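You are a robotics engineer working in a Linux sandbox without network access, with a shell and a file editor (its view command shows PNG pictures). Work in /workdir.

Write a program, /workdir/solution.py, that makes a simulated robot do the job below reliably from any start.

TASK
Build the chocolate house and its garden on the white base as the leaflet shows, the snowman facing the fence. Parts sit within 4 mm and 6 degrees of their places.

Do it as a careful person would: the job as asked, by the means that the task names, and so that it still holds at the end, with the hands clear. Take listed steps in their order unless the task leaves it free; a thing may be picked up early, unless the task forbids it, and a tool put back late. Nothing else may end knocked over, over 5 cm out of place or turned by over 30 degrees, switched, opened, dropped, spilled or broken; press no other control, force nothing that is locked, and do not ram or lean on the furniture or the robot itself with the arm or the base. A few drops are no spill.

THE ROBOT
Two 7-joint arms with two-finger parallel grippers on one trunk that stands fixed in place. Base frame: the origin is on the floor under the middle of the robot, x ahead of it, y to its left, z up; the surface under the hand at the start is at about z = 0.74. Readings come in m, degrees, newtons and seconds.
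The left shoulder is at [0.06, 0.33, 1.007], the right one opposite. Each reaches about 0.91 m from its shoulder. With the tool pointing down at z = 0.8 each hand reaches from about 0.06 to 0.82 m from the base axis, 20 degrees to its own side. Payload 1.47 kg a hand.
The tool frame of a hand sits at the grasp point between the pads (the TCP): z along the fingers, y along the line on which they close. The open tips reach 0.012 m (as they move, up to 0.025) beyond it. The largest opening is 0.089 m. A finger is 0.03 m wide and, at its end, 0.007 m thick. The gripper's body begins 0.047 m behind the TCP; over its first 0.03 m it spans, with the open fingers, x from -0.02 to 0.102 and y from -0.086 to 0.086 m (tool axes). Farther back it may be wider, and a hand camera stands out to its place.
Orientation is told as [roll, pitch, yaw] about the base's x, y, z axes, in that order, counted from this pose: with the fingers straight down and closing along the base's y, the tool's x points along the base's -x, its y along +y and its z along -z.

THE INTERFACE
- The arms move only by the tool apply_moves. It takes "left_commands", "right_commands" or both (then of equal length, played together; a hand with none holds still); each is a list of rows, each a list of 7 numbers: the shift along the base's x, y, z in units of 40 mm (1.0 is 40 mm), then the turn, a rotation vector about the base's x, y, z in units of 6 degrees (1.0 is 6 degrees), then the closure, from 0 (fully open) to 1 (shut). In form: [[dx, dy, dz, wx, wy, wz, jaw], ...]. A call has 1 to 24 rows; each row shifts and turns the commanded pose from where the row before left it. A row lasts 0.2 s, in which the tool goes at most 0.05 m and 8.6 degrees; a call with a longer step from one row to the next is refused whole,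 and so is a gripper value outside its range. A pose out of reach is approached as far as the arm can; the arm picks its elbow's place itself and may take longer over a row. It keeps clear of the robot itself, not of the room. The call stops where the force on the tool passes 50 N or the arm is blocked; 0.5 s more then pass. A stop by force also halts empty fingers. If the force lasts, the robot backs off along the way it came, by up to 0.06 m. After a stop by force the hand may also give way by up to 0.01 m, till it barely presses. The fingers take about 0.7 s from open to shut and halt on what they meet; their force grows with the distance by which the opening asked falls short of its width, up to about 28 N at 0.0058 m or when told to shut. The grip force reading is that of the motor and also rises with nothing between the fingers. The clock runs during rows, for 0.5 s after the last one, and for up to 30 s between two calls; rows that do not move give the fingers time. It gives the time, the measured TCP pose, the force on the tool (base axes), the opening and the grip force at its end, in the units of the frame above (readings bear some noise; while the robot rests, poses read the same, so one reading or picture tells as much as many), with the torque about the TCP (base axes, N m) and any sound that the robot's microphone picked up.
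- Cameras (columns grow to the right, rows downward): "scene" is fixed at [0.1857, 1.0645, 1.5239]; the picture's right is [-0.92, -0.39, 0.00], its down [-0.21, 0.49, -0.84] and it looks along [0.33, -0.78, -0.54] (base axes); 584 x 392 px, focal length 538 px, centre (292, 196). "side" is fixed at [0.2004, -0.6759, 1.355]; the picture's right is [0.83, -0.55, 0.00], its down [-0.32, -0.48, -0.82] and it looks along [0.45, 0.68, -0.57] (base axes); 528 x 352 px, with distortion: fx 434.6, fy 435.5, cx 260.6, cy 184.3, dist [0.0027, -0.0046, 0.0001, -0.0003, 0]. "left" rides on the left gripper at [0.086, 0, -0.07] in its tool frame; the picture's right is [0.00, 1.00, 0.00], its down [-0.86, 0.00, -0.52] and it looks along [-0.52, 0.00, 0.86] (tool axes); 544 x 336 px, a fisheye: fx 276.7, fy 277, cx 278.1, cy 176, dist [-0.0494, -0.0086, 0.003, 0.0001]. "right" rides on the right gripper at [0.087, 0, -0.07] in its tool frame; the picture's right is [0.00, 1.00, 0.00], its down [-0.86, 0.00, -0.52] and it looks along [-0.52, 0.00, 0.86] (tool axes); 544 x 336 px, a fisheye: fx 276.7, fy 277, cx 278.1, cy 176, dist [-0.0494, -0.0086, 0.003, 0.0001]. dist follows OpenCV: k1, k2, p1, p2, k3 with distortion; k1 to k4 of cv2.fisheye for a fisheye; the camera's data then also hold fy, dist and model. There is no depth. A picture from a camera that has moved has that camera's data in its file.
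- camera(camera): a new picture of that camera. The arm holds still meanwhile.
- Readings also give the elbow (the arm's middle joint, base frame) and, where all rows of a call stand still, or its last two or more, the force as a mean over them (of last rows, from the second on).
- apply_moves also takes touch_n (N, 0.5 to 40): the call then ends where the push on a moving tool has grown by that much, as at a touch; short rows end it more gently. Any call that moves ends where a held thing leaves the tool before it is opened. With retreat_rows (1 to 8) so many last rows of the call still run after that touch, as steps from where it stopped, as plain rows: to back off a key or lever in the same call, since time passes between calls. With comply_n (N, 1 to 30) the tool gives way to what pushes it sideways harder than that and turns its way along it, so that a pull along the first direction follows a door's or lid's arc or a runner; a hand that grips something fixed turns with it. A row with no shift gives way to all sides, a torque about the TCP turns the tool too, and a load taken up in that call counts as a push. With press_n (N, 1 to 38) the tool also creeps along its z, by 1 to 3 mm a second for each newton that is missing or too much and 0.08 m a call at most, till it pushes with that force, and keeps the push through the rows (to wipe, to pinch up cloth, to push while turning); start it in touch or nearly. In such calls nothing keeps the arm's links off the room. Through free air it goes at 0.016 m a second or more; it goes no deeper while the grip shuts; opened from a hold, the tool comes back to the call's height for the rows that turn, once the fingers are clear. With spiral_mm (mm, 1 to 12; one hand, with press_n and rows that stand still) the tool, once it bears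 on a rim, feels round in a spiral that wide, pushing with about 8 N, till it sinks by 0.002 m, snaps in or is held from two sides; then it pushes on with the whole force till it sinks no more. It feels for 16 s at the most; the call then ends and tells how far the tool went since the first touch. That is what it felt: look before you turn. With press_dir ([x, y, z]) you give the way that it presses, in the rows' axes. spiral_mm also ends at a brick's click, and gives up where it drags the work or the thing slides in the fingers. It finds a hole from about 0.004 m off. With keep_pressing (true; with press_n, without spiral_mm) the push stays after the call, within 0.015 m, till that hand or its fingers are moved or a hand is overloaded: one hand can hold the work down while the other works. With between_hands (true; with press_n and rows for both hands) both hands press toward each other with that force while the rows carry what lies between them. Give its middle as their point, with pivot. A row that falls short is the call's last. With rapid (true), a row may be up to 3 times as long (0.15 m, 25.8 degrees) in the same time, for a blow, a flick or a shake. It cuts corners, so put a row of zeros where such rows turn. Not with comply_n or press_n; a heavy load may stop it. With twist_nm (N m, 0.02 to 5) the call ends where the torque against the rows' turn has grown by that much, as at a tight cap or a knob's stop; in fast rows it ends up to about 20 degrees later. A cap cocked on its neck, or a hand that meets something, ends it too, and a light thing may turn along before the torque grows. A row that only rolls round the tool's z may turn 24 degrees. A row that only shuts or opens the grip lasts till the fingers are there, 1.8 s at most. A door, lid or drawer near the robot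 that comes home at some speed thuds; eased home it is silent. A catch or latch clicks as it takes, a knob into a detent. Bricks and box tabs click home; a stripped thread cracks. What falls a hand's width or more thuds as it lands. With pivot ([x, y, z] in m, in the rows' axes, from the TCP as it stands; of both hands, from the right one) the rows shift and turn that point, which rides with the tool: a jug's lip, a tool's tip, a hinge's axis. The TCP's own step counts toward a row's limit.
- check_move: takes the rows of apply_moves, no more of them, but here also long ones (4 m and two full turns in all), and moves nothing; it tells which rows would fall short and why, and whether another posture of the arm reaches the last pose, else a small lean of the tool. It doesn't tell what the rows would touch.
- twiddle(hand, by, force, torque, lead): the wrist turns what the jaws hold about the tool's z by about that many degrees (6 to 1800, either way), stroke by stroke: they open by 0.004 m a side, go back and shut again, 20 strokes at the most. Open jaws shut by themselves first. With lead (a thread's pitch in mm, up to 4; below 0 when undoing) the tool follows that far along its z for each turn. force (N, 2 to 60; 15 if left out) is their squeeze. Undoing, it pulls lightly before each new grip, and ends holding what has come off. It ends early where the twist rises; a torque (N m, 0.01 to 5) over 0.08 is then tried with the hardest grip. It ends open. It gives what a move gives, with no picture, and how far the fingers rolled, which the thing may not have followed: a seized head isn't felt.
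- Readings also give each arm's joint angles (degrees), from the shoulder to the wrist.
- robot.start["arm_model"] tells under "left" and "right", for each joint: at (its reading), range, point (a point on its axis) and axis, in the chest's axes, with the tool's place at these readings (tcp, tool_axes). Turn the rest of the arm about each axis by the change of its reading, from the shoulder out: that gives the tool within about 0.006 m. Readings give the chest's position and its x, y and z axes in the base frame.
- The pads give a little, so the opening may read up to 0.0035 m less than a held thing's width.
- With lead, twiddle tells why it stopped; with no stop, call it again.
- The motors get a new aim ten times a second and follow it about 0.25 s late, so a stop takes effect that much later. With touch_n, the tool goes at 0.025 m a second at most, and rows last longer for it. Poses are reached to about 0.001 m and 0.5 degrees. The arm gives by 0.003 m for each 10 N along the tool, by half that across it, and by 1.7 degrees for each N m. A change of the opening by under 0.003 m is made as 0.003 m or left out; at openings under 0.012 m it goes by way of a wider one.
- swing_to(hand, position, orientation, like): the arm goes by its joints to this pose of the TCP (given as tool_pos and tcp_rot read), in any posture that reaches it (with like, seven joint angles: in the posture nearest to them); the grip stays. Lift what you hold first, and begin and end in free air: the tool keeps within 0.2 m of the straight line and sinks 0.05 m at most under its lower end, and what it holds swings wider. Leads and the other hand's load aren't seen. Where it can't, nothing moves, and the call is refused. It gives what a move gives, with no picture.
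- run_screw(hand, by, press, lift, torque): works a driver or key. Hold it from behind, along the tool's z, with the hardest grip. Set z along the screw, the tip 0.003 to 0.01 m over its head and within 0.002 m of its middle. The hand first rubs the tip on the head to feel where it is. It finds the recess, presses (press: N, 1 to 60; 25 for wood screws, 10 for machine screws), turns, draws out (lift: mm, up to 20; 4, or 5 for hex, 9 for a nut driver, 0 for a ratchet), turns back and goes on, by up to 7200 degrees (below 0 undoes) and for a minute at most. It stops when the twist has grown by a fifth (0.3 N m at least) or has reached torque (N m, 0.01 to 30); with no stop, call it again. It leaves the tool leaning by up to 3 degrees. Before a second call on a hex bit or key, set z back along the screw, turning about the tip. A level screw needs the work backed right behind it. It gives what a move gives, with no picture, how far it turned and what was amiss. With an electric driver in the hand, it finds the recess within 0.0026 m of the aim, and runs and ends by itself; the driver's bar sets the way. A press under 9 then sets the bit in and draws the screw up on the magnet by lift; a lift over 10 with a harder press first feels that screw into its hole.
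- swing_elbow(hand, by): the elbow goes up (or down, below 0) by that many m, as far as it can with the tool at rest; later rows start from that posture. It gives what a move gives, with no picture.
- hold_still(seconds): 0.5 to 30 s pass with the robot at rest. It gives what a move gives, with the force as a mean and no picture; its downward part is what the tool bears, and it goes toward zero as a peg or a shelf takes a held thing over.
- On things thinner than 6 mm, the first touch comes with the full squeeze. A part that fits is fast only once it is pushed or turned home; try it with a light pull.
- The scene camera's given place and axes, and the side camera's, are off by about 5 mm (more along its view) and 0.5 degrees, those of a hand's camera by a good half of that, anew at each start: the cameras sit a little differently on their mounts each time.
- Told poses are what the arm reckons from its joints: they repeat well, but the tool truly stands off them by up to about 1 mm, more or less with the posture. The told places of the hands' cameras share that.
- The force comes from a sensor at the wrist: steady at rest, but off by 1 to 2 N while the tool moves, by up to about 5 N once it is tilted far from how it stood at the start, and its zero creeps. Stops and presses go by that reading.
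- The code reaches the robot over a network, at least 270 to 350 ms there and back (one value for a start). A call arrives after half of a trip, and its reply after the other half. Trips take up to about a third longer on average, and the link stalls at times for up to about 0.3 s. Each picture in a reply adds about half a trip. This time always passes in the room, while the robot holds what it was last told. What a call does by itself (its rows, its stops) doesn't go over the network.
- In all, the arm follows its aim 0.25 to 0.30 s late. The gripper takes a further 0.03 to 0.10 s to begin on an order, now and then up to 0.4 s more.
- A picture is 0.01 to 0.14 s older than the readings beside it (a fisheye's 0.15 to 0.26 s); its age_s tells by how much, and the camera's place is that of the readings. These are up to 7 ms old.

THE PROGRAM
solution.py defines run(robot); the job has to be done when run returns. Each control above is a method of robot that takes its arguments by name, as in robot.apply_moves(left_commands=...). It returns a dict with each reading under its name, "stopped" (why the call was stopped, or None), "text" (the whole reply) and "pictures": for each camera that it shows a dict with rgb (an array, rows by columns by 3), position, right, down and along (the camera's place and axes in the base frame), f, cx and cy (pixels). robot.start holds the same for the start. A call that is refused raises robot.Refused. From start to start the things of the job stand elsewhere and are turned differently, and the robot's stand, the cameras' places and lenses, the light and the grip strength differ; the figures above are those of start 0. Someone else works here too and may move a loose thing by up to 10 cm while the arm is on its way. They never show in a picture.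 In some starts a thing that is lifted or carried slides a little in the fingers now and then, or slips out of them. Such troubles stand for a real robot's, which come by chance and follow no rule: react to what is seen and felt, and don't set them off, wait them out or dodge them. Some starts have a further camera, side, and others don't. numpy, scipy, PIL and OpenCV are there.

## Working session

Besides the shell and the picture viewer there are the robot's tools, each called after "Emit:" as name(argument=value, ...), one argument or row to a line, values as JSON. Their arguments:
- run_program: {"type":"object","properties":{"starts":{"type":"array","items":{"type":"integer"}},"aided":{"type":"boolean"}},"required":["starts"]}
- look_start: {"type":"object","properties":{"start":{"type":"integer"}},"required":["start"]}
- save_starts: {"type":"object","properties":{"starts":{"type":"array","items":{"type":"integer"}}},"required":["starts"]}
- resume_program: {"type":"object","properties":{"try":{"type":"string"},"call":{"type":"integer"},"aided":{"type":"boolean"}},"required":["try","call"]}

Start 0 reads:
time_s: 0.0
left_tool_pos: [0.4352, 0.1571, 1.0269]
left_tcp_rot: [0.0, 0.0, 0.0]
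left_wrist_force: [0.0, 0.0, 0.0]
left_torque: [0.0, 0.0, 0.0]
left_gripper_width: 0.0889
left_grip_force: 0.0
left_joint angles: [39.8, -12.9, -13.6, 120.3, -3.2, 72.4, -152.5]
left_elbow: [0.0559, 0.35, 1.304]
right_tool_pos: [0.4116, -0.2129, 1.0525]
right_tcp_rot: [0.0, -0.1, 0.0]
right_wrist_force: [0.0, 0.0, 0.0]
right_torque: [0.0, 0.0, 0.0]
right_gripper_width: 0.0889
right_grip_force: 0.0
right_joint angles: [79.0, -34.3, -46.2, 122.7, -24.2, 83.1, -138.6]
right_elbow: [0.072, -0.47, 1.2691]
chest position: [0.0, 0.0, 1.0071]
chest axes: [[1.0, 0.0004, 0.0], [-0.0004, 1.0, 0.0], [0.0, 0.0, 1.0]]
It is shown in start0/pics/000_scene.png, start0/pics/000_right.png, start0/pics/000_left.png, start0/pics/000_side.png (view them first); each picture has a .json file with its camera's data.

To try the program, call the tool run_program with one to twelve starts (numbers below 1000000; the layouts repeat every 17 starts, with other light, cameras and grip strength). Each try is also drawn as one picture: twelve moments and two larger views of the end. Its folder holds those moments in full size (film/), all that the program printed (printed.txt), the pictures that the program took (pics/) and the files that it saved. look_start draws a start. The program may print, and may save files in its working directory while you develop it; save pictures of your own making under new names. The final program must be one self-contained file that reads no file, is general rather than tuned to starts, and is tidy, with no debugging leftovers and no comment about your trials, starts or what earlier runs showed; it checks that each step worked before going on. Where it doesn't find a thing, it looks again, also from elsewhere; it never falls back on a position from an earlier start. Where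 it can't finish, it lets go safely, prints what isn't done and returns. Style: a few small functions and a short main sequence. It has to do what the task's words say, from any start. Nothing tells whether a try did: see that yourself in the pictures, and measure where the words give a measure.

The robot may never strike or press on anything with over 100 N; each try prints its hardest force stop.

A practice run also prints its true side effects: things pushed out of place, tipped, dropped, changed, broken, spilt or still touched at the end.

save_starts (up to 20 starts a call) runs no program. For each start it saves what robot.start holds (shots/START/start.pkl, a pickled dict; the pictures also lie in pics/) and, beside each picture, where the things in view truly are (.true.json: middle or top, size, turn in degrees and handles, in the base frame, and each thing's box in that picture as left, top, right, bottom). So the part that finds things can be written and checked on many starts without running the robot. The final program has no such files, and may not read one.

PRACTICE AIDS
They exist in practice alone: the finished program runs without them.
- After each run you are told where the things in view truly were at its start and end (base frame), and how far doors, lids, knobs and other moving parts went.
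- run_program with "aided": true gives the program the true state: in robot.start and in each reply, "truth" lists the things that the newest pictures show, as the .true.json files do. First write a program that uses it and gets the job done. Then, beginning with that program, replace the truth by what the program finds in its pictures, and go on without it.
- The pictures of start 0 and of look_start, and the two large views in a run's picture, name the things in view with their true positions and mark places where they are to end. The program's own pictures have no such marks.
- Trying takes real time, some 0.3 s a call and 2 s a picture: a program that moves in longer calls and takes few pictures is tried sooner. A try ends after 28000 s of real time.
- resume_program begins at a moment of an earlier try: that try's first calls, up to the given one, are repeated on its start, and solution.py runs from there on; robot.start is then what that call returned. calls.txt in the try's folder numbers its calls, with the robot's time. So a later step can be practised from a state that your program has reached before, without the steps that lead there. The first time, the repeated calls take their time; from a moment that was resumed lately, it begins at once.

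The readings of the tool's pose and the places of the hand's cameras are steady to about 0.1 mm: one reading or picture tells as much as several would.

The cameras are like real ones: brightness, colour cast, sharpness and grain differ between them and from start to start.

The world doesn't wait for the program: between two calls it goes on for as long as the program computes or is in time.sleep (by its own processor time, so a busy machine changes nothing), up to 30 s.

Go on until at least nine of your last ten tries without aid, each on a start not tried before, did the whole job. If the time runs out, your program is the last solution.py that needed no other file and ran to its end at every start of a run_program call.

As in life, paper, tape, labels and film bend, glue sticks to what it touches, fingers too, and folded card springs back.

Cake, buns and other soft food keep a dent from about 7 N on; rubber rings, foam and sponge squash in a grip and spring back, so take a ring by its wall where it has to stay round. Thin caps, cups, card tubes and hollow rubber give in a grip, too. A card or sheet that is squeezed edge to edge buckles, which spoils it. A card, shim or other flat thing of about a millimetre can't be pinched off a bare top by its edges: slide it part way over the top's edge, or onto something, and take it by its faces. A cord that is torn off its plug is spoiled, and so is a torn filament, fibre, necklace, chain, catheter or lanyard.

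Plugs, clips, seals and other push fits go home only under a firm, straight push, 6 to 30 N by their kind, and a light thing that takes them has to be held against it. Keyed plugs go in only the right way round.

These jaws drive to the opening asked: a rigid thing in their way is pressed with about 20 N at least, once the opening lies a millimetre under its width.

```bash
cd /workdir; ls -laR . | head -50; cat start0/pics/*.json; nproc; free -g; python3 -c "import numpy, scipy, cv2, PIL; print(numpy.__version__, scipy.__version__, cv2.__version__, PIL.__version__)"; python3 --version
```

```text
.:
total 16
drwxr-xr-x  4 agent agent 4096 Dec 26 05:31 .
drwxr-xr-x 22 root  root  4096 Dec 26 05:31 ..
drwxr-xr-x  2 agent agent 4096 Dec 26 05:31 pics
drwxr-xr-x  3 agent agent 4096 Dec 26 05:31 start0

./pics:
total 8
drwxr-xr-x 2 agent agent 4096 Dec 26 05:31 .
drwxr-xr-x 4 agent agent 4096 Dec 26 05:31 ..

./start0:
total 12
drwxr-xr-x 3 agent agent 4096 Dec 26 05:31 .
drwxr-xr-x 4 agent agent 4096 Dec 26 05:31 ..
drwxr-xr-x 2 agent agent 4096 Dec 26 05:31 pics

./start0/pics:
total 1244
drwxr-xr-x 2 agent agent   4096 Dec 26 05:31 .
drwxr-xr-x 3 agent agent   4096 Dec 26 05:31 ..
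-rw-r--r-- 1 agent agent    271 Jan  1  1970 000_left.json
-rw-r--r-- 1 agent agent 278138 Jan  1  1970 000_left.png
-rw-r--r-- 1 agent agent    273 Jan  1  1970 000_right.json
-rw-r--r-- 1 agent agent 300527 Jan  1  1970 000_right.png
-rw-r--r-- 1 agent agent    199 Jan  1  1970 000_scene.json
-rw-r--r-- 1 agent agent 345319 Jan  1  1970 000_scene.png
-rw-r--r-- 1 agent agent    277 Jan  1  1970 000_side.json
-rw-r--r-- 1 agent agent 317676 Jan  1  1970 000_side.png
{"position": [0.3487, 0.1571, 1.097], "right": [-0.0008, 1.0, 0.0017], "down": [0.8567, -0.0002, 0.5158], "along": [0.5158, 0.0018, -0.8567], "f": 276.7, "cx": 278.1, "cy": 176.0, "fy": 277.0, "dist": [-0.0494, -0.0086, 0.003, 0.0001], "model": "fisheye", "age_s": 0.234}{"position": [0.3253, -0.2134, 1.1223], "right": [-0.0002, 1.0, 0.0014], "down": [0.8559, -0.0006, 0.5172], "along": [0.5172, 0.0013, -0.8559], "f": 276.7, "cx": 278.1, "cy": 176.0, "fy": 277.0, "dist": [-0.0494, -0.0086, 0.003, 0.0001], "model": "fisheye", "age_s": 0.249}{"position": [0.1857, 1.0645, 1.5239], "right": [-0.9189, -0.3946, 0.0], "down": [-0.2112, 0.4917, -0.8448], "along": [0.3333, -0.7762, -0.5351], "f": 538.5, "cx": 292.0, "cy": 196.0, "age_s": 0.083}{"position": [0.2004, -0.6759, 1.355], "right": [0.8342, -0.5515, 0.0], "down": [-0.3152, -0.4768, -0.8206], "along": [0.4525, 0.6845, -0.5715], "f": 434.6, "cx": 260.6, "cy": 184.3, "fy": 435.5, "dist": [0.0027, -0.0046, 0.0001, -0.0003, 0], "model": "radial", "age_s": 0.091}2
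               total        used        free      shared  buff/cache   available
Mem:               3           0           3           0           0           3
Swap:              0           0           0
2.3.5 1.16.1 4.12.0 12.3.0
Python 3.13.15
```

View /workdir/start0/pics/000_scene.png

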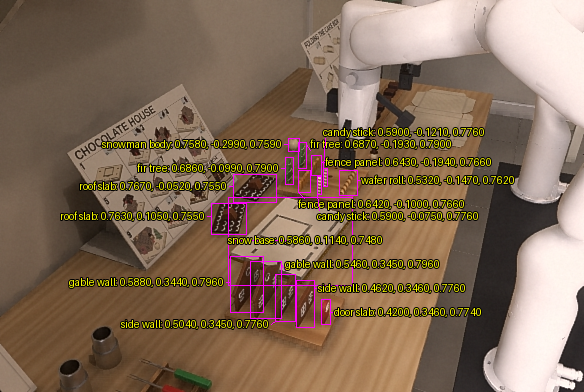

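View /workdir/start0/pics/000_right.png

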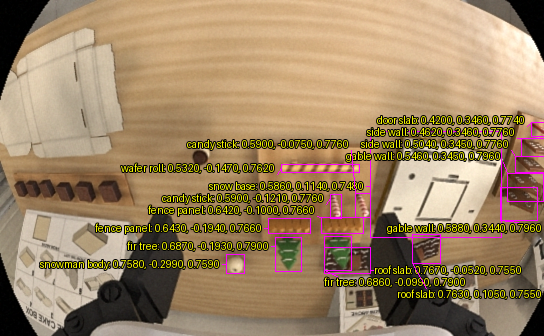

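View /workdir/start0/pics/000_left.png

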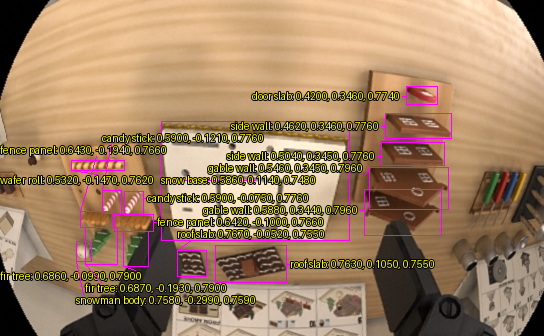

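View /workdir/start0/pics/000_side.png

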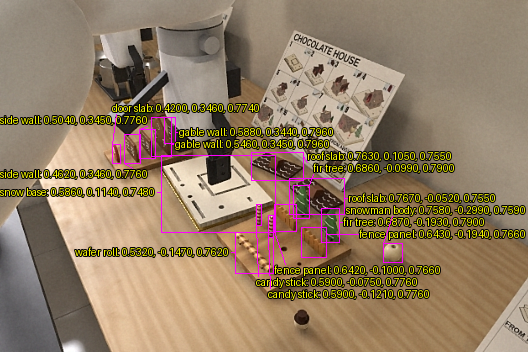

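Emit:
save_starts(
  starts=[0,1,2,3,4,5,6,7,8,9,10,11,12,13,14,15,16],
)

```text
shots/0: start.pkl, pics/000_scene.true.json, pics/000_right.true.json, pics/000_left.true.json, pics/000_side.true.json
shots/1: start.pkl, pics/000_scene.true.json, pics/000_right.true.json, pics/000_left.true.json, pics/000_side.true.json
shots/2: start.pkl, pics/000_scene.true.json, pics/000_right.true.json, pics/000_left.true.json, pics/000_side.true.json
shots/3: start.pkl, pics/000_scene.true.json, pics/000_right.true.json, pics/000_left.true.json, pics/000_side.true.json
shots/4: start.pkl, pics/000_scene.true.json, pics/000_right.true.json, pics/000_left.true.json, pics/000_side.true.json
shots/5: start.pkl, pics/000_scene.true.json, pics/000_right.true.json, pics/000_left.true.json, pics/000_side.true.json
shots/6: start.pkl, pics/000_scene.true.json, pics/000_right.true.json, pics/000_left.true.json, pics/000_side.true.json
shots/7: start.pkl, pics/000_scene.true.json, pics/000_right.true.json, pics/000_left.true.json, pics/000_side.true.json
shots/8: start.pkl, pics/000_scene.true.json, pics/000_right.true.json, pics/000_left.true.json, pics/000_side.true.json
shots/9: start.pkl, pics/000_scene.true.json, pics/000_right.true.json, pics/000_left.true.json, pics/000_side.true.json
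shots/10: start.pkl, pics/000_scene.true.json, pics/000_right.true.json, pics/000_left.true.json, pics/000_side.true.json
shots/11: start.pkl, pics/000_scene.true.json, pics/000_right.true.json, pics/000_left.true.json, pics/000_side.true.json
shots/12: start.pkl, pics/000_scene.true.json, pics/000_right.true.json, pics/000_left.true.json, pics/000_side.true.json
shots/13: start.pkl, pics/000_scene.true.json, pics/000_right.true.json, pics/000_left.true.json, pics/000_side.true.json
shots/14: start.pkl, pics/000_scene.true.json, pics/000_right.true.json, pics/000_left.true.json, pics/000_side.true.json
shots/15: start.pkl, pics/000_scene.true.json, pics/000_right.true.json, pics/000_left.true.json, pics/000_side.true.json
shots/16: start.pkl, pics/000_scene.true.json, pics/000_right.true.json, pics/000_left.true.json, pics/000_side.true.json
```

```bash
cd /workdir; ls -R shots/0 shots/1; python3 -c "
import json
d=json.load(open('shots/0/pics/000_left.true.json'))
print(type(d))
for t in (d if isinstance(d,list) else d.items()): print(t)
"; python3 -c "
import pickle
d=pickle.load(open('shots/0/start.pkl','rb'))
for k,v in d.items():
    if k!='pictures': print(k, v)
for k,v in d['pictures'].items(): print(k,{a:(b if a!='rgb' else b.shape) for a,b in v.items()})
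"
```

```text
shots/0:
pics
start.pkl

shots/0/pics:
000_left.json
000_left.png
000_left.true.json
000_right.json
000_right.png
000_right.true.json
000_scene.json
000_scene.png
000_scene.true.json
000_side.json
000_side.png
000_side.true.json

shots/1:
pics
start.pkl

shots/1/pics:
000_left.json
000_left.png
000_left.true.json
000_right.json
000_right.png
000_right.true.json
000_scene.json
000_scene.png
000_scene.true.json
000_side.json
000_side.png
000_side.true.json
<class 'dict'>
('time_s', 0.0)
('things', [{'name': 'snow base', 'centre': [0.586, 0.114, 0.748], 'size': [0.272, 0.192, 0.016], 'yaw': -95.0, 'tilt': 0, 'foot_top_z': [0.74, 0.756], 'box': [161, 121, 349, 240]}, {'name': 'gable wall', 'centre': [0.588, 0.344, 0.796], 'size': [0.131, 0.007, 0.1], 'yaw': -91.0, 'tilt': 0, 'foot_top_z': [0.746, 0.846], 'box': [364, 189, 441, 235]}, {'name': 'gable wall', 'centre': [0.546, 0.345, 0.796], 'size': [0.131, 0.007, 0.1], 'yaw': -91.0, 'tilt': 0, 'foot_top_z': [0.746, 0.846], 'box': [369, 167, 448, 209]}, {'name': 'side wall', 'centre': [0.504, 0.345, 0.776], 'size': [0.081, 0.007, 0.061], 'yaw': -91.0, 'tilt': 0, 'foot_top_z': [0.746, 0.807], 'box': [381, 142, 444, 165]}, {'name': 'side wall', 'centre': [0.462, 0.346, 0.776], 'size': [0.081, 0.007, 0.061], 'yaw': -91.0, 'tilt': 0, 'foot_top_z': [0.746, 0.807], 'box': [385, 113, 451, 138]}, {'name': 'door slab', 'centre': [0.42, 0.346, 0.774], 'size': [0.028, 0.007, 0.056], 'yaw': -91.0, 'tilt': 0, 'foot_top_z': [0.746, 0.802], 'box': [406, 86, 437, 104]}, {'name': 'fir tree', 'centre': [0.686, -0.099, 0.79], 'size': [0.05, 0.007, 0.088], 'yaw': -90.0, 'tilt': 0, 'foot_top_z': [0.746, 0.834], 'box': [123, 231, 148, 266]}, {'name': 'fir tree', 'centre': [0.687, -0.193, 0.79], 'size': [0.05, 0.007, 0.088], 'yaw': -90.0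, 'tilt': 0, 'foot_top_z': [0.746, 0.834], 'box': [85, 227, 117, 264]}, {'name': 'fence panel', 'centre': [0.642, -0.1, 0.766], 'size': [0.07, 0.007, 0.04], 'yaw': -90.0, 'tilt': 0, 'foot_top_z': [0.746, 0.786], 'box': [114, 214, 153, 231]}, {'name': 'fence panel', 'centre': [0.643, -0.194, 0.766], 'size': [0.07, 0.007, 0.04], 'yaw': -90.0, 'tilt': 0, 'foot_top_z': [0.746, 0.786], 'box': [80, 211, 113, 227]}, {'name': 'roof slab', 'centre': [0.767, -0.052, 0.755], 'size': [0.069, 0.122, 0.031], 'yaw': 180.0, 'tilt': 0, 'foot_top_z': [0.74, 0.771], 'box': [177, 250, 206, 276]}, {'name': 'candy stick', 'centre': [0.59, -0.075, 0.776], 'size': [0.01, 0.01, 0.06], 'yaw': -90.0, 'tilt': 0, 'foot_top_z': [0.746, 0.806], 'box': [124, 191, 143, 215]}, {'name': 'roof slab', 'centre': [0.763, 0.105, 0.755], 'size': [0.069, 0.122, 0.031], 'yaw': -161.0, 'tilt': 0, 'foot_top_z': [0.74, 0.771], 'box': [215, 245, 286, 282]}, {'name': 'candy stick', 'centre': [0.59, -0.121, 0.776], 'size': [0.01, 0.01, 0.06], 'yaw': -90.0, 'tilt': 0, 'foot_top_z': [0.746, 0.806], 'box': [102, 190, 121, 213]}, {'name': 'wafer roll', 'centre': [0.532, -0.147, 0.762], 'size': [0.013, 0.013, 0.12], 'yaw': 0.0, 'tilt': 90, 'foot_top_z': [0.756, 0.769], 'box': [71, 160, 124, 170]}, {'name': 'snowman body', 'centre': [0.758, -0.299, 0.759], 'size': [0.035, 0.035, 0.039], 'yaw': 118.0, 'tilt': 0, 'foot_top_z': [0.74, 0.779], 'box': [76, 241, 91, 261]}])
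stopped None
text time_s: 0.0
left_tool_pos: [0.4352, 0.1571, 1.0269]
left_tcp_rot: [0.0, 0.0, 0.0]
left_wrist_force: [0.0, 0.0, 0.0]
left_torque: [0.0, 0.0, 0.0]
left_gripper_width: 0.0889
left_grip_force: 0.0
left_joint angles: [39.8, -12.9, -13.6, 120.3, -3.2, 72.4, -152.5]
left_elbow: [0.0559, 0.35, 1.304]
right_tool_pos: [0.4116, -0.2129, 1.0525]
right_tcp_rot: [0.0, -0.1, 0.0]
right_wrist_force: [0.0, 0.0, 0.0]
right_torque: [0.0, 0.0, 0.0]
right_gripper_width: 0.0889
right_grip_force: 0.0
right_joint angles: [79.0, -34.3, -46.2, 122.7, -24.2, 83.1, -138.6]
right_elbow: [0.072, -0.47, 1.2691]
chest position: [0.0, 0.0, 1.0071]
chest axes: [[1.0, 0.0004, 0.0], [-0.0004, 1.0, 0.0], [0.0, 0.0, 1.0]]
time_s 0.0
left_tool_pos [0.4352, 0.1571, 1.0269]
left_tcp_rot [0.0, 0.0, 0.0]
left_wrist_force [0.0, 0.0, 0.0]
left_torque [0.0, 0.0, 0.0]
left_gripper_width 0.0889
left_grip_force 0.0
left_joint angles [39.8, -12.9, -13.6, 120.3, -3.2, 72.4, -152.5]
left_elbow [0.0559, 0.35, 1.304]
right_tool_pos [0.4116, -0.2129, 1.0525]
right_tcp_rot [0.0, -0.1, 0.0]
right_wrist_force [0.0, 0.0, 0.0]
right_torque [0.0, 0.0, 0.0]
right_gripper_width 0.0889
right_grip_force 0.0
right_joint angles [79.0, -34.3, -46.2, 122.7, -24.2, 83.1, -138.6]
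right_elbow [0.072, -0.47, 1.2691]
chest position [0.0, 0.0, 1.0071]
chest axes [[1.0, 0.0004, 0.0], [-0.0004, 1.0, 0.0], [0.0, 0.0, 1.0]]
arm_model {'left': {'at': [39.79, -12.93, -13.61, 120.29, -3.19, 72.35, -152.51], 'range': [[-175.0, 175.0], [-116.0, 118.0], [-175.0, 175.0], [-3.0, 181.0], [-175.0, 175.0], [-95.0, 178.0], [-175.0, 175.0]], 'point': [[0.06, 0.33, 0.0], [0.06, 0.33, 0.0], [0.0096, 0.372, 0.2856], [0.0557, 0.3496, 0.297], [0.3681, 0.192, 0.2667], [0.3681, 0.192, 0.2667], [0.4354, 0.157, 0.1697]], 'axis': [[0.0, 0.0, -1.0], [0.64, 0.7684, 0.0], [0.172, -0.1432, -0.9746], [0.4459, 0.8935, -0.0526], [-0.8453, 0.4397, 0.3037], [0.4616, 0.8871, 0.0003], [0.0004, -0.0006, 1.0]], 'slides': [False, False, False, False, False, False, False], 'tcp': [0.4354, 0.1571, 0.0199], 'tool_axes': [[-1.0, -0.0001, 0.0004], [-0.0001, 1.0, 0.0006], [-0.0004, 0.0006, -1.0]]}, 'right': {'at': [79.05, -34.33, -46.17, 122.73, -24.2, 83.14, -138.6], 'range': [[-175.0, 175.0], [-116.0, 118.0], [-175.0, 175.0], [-3.0, 181.0], [-175.0, 175.0], [-95.0, 178.0], [-175.0, 175.0]], 'point': [[0.06, -0.33, 0.0], [0.06, -0.33, 0.0], [0.0286, -0.4922, 0.242], [0.0715, -0.4699, 0.2625], [0.354, -0.2634, 0.2922], [0.354, -0.2634, 0.2922], [0.4111, -0.2131, 0.1953]], 'axis': [[0.0, 0.0, 1.0], [-0.9818, 0.19, 0.0], [-0.1071, -0.5536, 0.8258], [-0.5667, 0.7165, 0.4068], [0.7451, 0.6564, -0.1181], [-0.661, 0.7503, -0.0003], [0.0012, 0.0007, -1.0]], 'slides': [False, False, False, False, False, False, False], 'tcp': [0.4113, -0.213, 0.0455], 'tool_axes': [[-1.0, 0.0003, -0.0012], [0.0003, 1.0, 0.0007], [0.0012, 0.0007, -1.0]]}}
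scene {'position': array([0.1857, 1.0645, 1.5239]), 'right': array([-0.9189, -0.3946,  0.    ]), 'down': array([-0.2112,  0.4917, -0.8448]), 'along': array([ 0.3333, -0.7762, -0.5351]), 'f': 538.5, 'cx': 292.0, 'cy': 196.0, 'age_s': 0.083, 'rgb': (392, 584, 3)}
right {'position': array([ 0.3253, -0.2134,  1.1223]), 'right': array([-2.0e-04,  1.0e+00,  1.4e-03]), 'down': array([ 8.559e-01, -6.000e-04,  5.172e-01]), 'along': array([ 0.5172,  0.0013, -0.8559]), 'f': 276.7, 'cx': 278.1, 'cy': 176.0, 'fy': 277.0, 'dist': array([-0.0494, -0.0086,  0.003 ,  0.0001]), 'model': 'fisheye', 'age_s': 0.249, 'rgb': (336, 544, 3)}
left {'position': array([0.3487, 0.1571, 1.097 ]), 'right': array([-8.0e-04,  1.0e+00,  1.7e-03]), 'down': array([ 8.567e-01, -2.000e-04,  5.158e-01]), 'along': array([ 0.5158,  0.0018, -0.8567]), 'f': 276.7, 'cx': 278.1, 'cy': 176.0, 'fy': 277.0, 'dist': array([-0.0494, -0.0086,  0.003 ,  0.0001]), 'model': 'fisheye', 'age_s': 0.234, 'rgb': (336, 544, 3)}
side {'position': array([ 0.2004, -0.6759,  1.355 ]), 'right': array([ 0.8342, -0.5515,  0.    ]), 'down': array([-0.3152, -0.4768, -0.8206]), 'along': array([ 0.4525,  0.6845, -0.5715]), 'f': 434.6, 'cx': 260.6, 'cy': 184.3, 'fy': 435.5, 'dist': array([ 0.0027, -0.0046,  0.0001, -0.0003,  0.    ]), 'model': 'radial', 'age_s': 0.091, 'rgb': (352, 528, 3)}
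```

```bash
cd /workdir; mkdir -p v; python3 -c "
import cv2
for c in ['scene','side','left','right']:
    im=cv2.imread(f'shots/0/pics/000_{c}.png')
    cv2.imwrite(f'v/s0_{c}.png',cv2.resize(im,None,fx=3,fy=3,interpolation=cv2.INTER_CUBIC))
"
python3 -c "
import json,glob
for s in range(17):
    seen={}
    for f in sorted(glob.glob(f'shots/{s}/pics/*.true.json')):
        d=json.load(open(f))
        for t in d['things']:
            seen[(t['name'],tuple(t['centre']))]=t
    print('---',s)
    for k,t in sorted(seen.items()): print(' ',t['name'],t['centre'],t['size'],t['yaw'],t['tilt'],t['foot_top_z'], {a:b for a,b in t.items() if a not in ('name','centre','size','yaw','tilt','foot_top_z','box')} or '')
    if s>=3: break
"
```

```text
--- 0
  candy stick [0.59, -0.121, 0.776] [0.01, 0.01, 0.06] -90.0 0 [0.746, 0.806] 
  candy stick [0.59, -0.075, 0.776] [0.01, 0.01, 0.06] -90.0 0 [0.746, 0.806] 
  door slab [0.42, 0.346, 0.774] [0.028, 0.007, 0.056] -91.0 0 [0.746, 0.802] 
  fence panel [0.642, -0.1, 0.766] [0.07, 0.007, 0.04] -90.0 0 [0.746, 0.786] 
  fence panel [0.643, -0.194, 0.766] [0.07, 0.007, 0.04] -90.0 0 [0.746, 0.786] 
  fir tree [0.686, -0.099, 0.79] [0.05, 0.007, 0.088] -90.0 0 [0.746, 0.834] 
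  fir tree [0.687, -0.193, 0.79] [0.05, 0.007, 0.088] -90.0 0 [0.746, 0.834] 
  gable wall [0.546, 0.345, 0.796] [0.131, 0.007, 0.1] -91.0 0 [0.746, 0.846] 
  gable wall [0.588, 0.344, 0.796] [0.131, 0.007, 0.1] -91.0 0 [0.746, 0.846] 
  roof slab [0.763, 0.105, 0.755] [0.069, 0.122, 0.031] -161.0 0 [0.74, 0.771] 
  roof slab [0.767, -0.052, 0.755] [0.069, 0.122, 0.031] 180.0 0 [0.74, 0.771] 
  side wall [0.462, 0.346, 0.776] [0.081, 0.007, 0.061] -91.0 0 [0.746, 0.807] 
  side wall [0.504, 0.345, 0.776] [0.081, 0.007, 0.061] -91.0 0 [0.746, 0.807] 
  snow base [0.586, 0.114, 0.748] [0.272, 0.192, 0.016] -95.0 0 [0.74, 0.756] 
  snowman body [0.758, -0.299, 0.759] [0.035, 0.035, 0.039] 118.0 0 [0.74, 0.779] 
  wafer roll [0.532, -0.147, 0.762] [0.013, 0.013, 0.12] 0.0 90 [0.756, 0.769] 
--- 1
  candy stick [0.548, -0.176, 0.776] [0.01, 0.01, 0.06] -91.0 0 [0.746, 0.806] 
  candy stick [0.549, -0.13, 0.776] [0.01, 0.01, 0.06] -91.0 0 [0.746, 0.806] 
  door slab [0.481, 0.386, 0.774] [0.028, 0.007, 0.056] -116.0 0 [0.746, 0.802] 
  fence panel [0.599, -0.249, 0.766] [0.07, 0.007, 0.04] -91.0 0 [0.746, 0.786] 
  fence panel [0.601, -0.155, 0.766] [0.07, 0.007, 0.04] -91.0 0 [0.746, 0.786] 
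  fir tree [0.643, -0.25, 0.79] [0.05, 0.007, 0.088] -91.0 0 [0.746, 0.834] 
  fir tree [0.645, -0.156, 0.79] [0.05, 0.007, 0.088] -91.0 0 [0.746, 0.834] 
  gable wall [0.594, 0.331, 0.796] [0.131, 0.007, 0.1] -116.0 0 [0.746, 0.846] 
  gable wall [0.632, 0.312, 0.796] [0.131, 0.007, 0.1] -116.0 0 [0.746, 0.846] 
  roof slab [0.655, 0.135, 0.755] [0.069, 0.122, 0.031] 165.0 0 [0.74, 0.771] 
  roof slab [0.717, -0.01, 0.755] [0.069, 0.122, 0.031] 179.0 0 [0.74, 0.771] 
  side wall [0.519, 0.368, 0.776] [0.081, 0.007, 0.061] -116.0 0 [0.746, 0.807] 
  side wall [0.557, 0.349, 0.776] [0.081, 0.007, 0.061] -116.0 0 [0.746, 0.807] 
  snow base [0.431, 0.086, 0.748] [0.272, 0.192, 0.016] -7.0 0 [0.74, 0.756] 
  snowman body [0.401, -0.113, 0.759] [0.035, 0.035, 0.039] 115.0 0 [0.74, 0.779] 
  wafer roll [0.49, -0.201, 0.762] [0.013, 0.013, 0.12] -1.0 90 [0.756, 0.769] 
--- 2
  candy stick [0.47, -0.118, 0.776] [0.01, 0.01, 0.06] -91.0 0 [0.746, 0.806] 
  candy stick [0.471, -0.072, 0.776] [0.01, 0.01, 0.06] -91.0 0 [0.746, 0.806] 
  door slab [0.4, 0.401, 0.774] [0.028, 0.007, 0.056] -100.0 0 [0.746, 0.802] 
  fence panel [0.52, -0.192, 0.766] [0.07, 0.007, 0.04] -91.0 0 [0.746, 0.786] 
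  fence panel [0.523, -0.098, 0.766] [0.07, 0.007, 0.04] -91.0 0 [0.746, 0.786] 
  fir tree [0.564, -0.193, 0.79] [0.05, 0.007, 0.088] -91.0 0 [0.746, 0.834] 
  fir tree [0.567, -0.099, 0.79] [0.05, 0.007, 0.088] -91.0 0 [0.746, 0.834] 
  gable wall [0.524, 0.379, 0.796] [0.131, 0.007, 0.1] -100.0 0 [0.746, 0.846] 
  gable wall [0.565, 0.372, 0.796] [0.131, 0.007, 0.1] -100.0 0 [0.746, 0.846] 
  roof slab [0.361, 0.14, 0.755] [0.069, 0.122, 0.031] -3.0 0 [0.74, 0.771] 
  roof slab [0.716, 0.026, 0.755] [0.069, 0.122, 0.031] 179.0 0 [0.74, 0.771] 
  side wall [0.441, 0.394, 0.776] [0.081, 0.007, 0.061] -100.0 0 [0.746, 0.807] 
  side wall [0.482, 0.387, 0.776] [0.081, 0.007, 0.061] -100.0 0 [0.746, 0.807] 
  snow base [0.561, 0.106, 0.748] [0.272, 0.192, 0.016] -90.0 0 [0.74, 0.756] 
  snowman body [0.686, -0.138, 0.759] [0.035, 0.035, 0.039] -59.0 0 [0.74, 0.779] 
  wafer roll [0.411, -0.142, 0.762] [0.013, 0.013, 0.12] -1.0 90 [0.756, 0.769] 
--- 3
  candy stick [0.547, -0.105, 0.776] [0.01, 0.01, 0.06] -107.0 0 [0.746, 0.806] 
  candy stick [0.561, -0.061, 0.776] [0.01, 0.01, 0.06] -107.0 0 [0.746, 0.806] 
  door slab [0.585, 0.354, 0.774] [0.028, 0.007, 0.056] -90.0 0 [0.746, 0.802] 
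  fence panel [0.575, -0.19, 0.766] [0.07, 0.007, 0.04] -107.0 0 [0.746, 0.786] 
  fence panel [0.603, -0.1, 0.766] [0.07, 0.007, 0.04] -107.0 0 [0.746, 0.786] 
  fir tree [0.617, -0.203, 0.79] [0.05, 0.007, 0.088] -107.0 0 [0.746, 0.834] 
  fir tree [0.645, -0.114, 0.79] [0.05, 0.007, 0.088] -107.0 0 [0.746, 0.834] 
  gable wall [0.711, 0.353, 0.796] [0.131, 0.007, 0.1] -90.0 0 [0.746, 0.846] 
  gable wall [0.753, 0.353, 0.796] [0.131, 0.007, 0.1] -90.0 0 [0.746, 0.846] 
  roof slab [0.71, 0.197, 0.755] [0.069, 0.122, 0.031] -167.0 0 [0.74, 0.771] 
  roof slab [0.744, 0.041, 0.755] [0.069, 0.122, 0.031] 178.0 0 [0.74, 0.771] 
  side wall [0.627, 0.353, 0.776] [0.081, 0.007, 0.061] -90.0 0 [0.746, 0.807] 
  side wall [0.669, 0.353, 0.776] [0.081, 0.007, 0.061] -90.0 0 [0.746, 0.807] 
  snow base [0.443, 0.152, 0.748] [0.272, 0.192, 0.016] -7.0 0 [0.74, 0.756] 
  snowman body [0.492, -0.29, 0.759] [0.035, 0.035, 0.039] -4.0 0 [0.74, 0.779] 
  wafer roll [0.483, -0.112, 0.762] [0.013, 0.013, 0.12] -17.0 90 [0.756, 0.769] 
```

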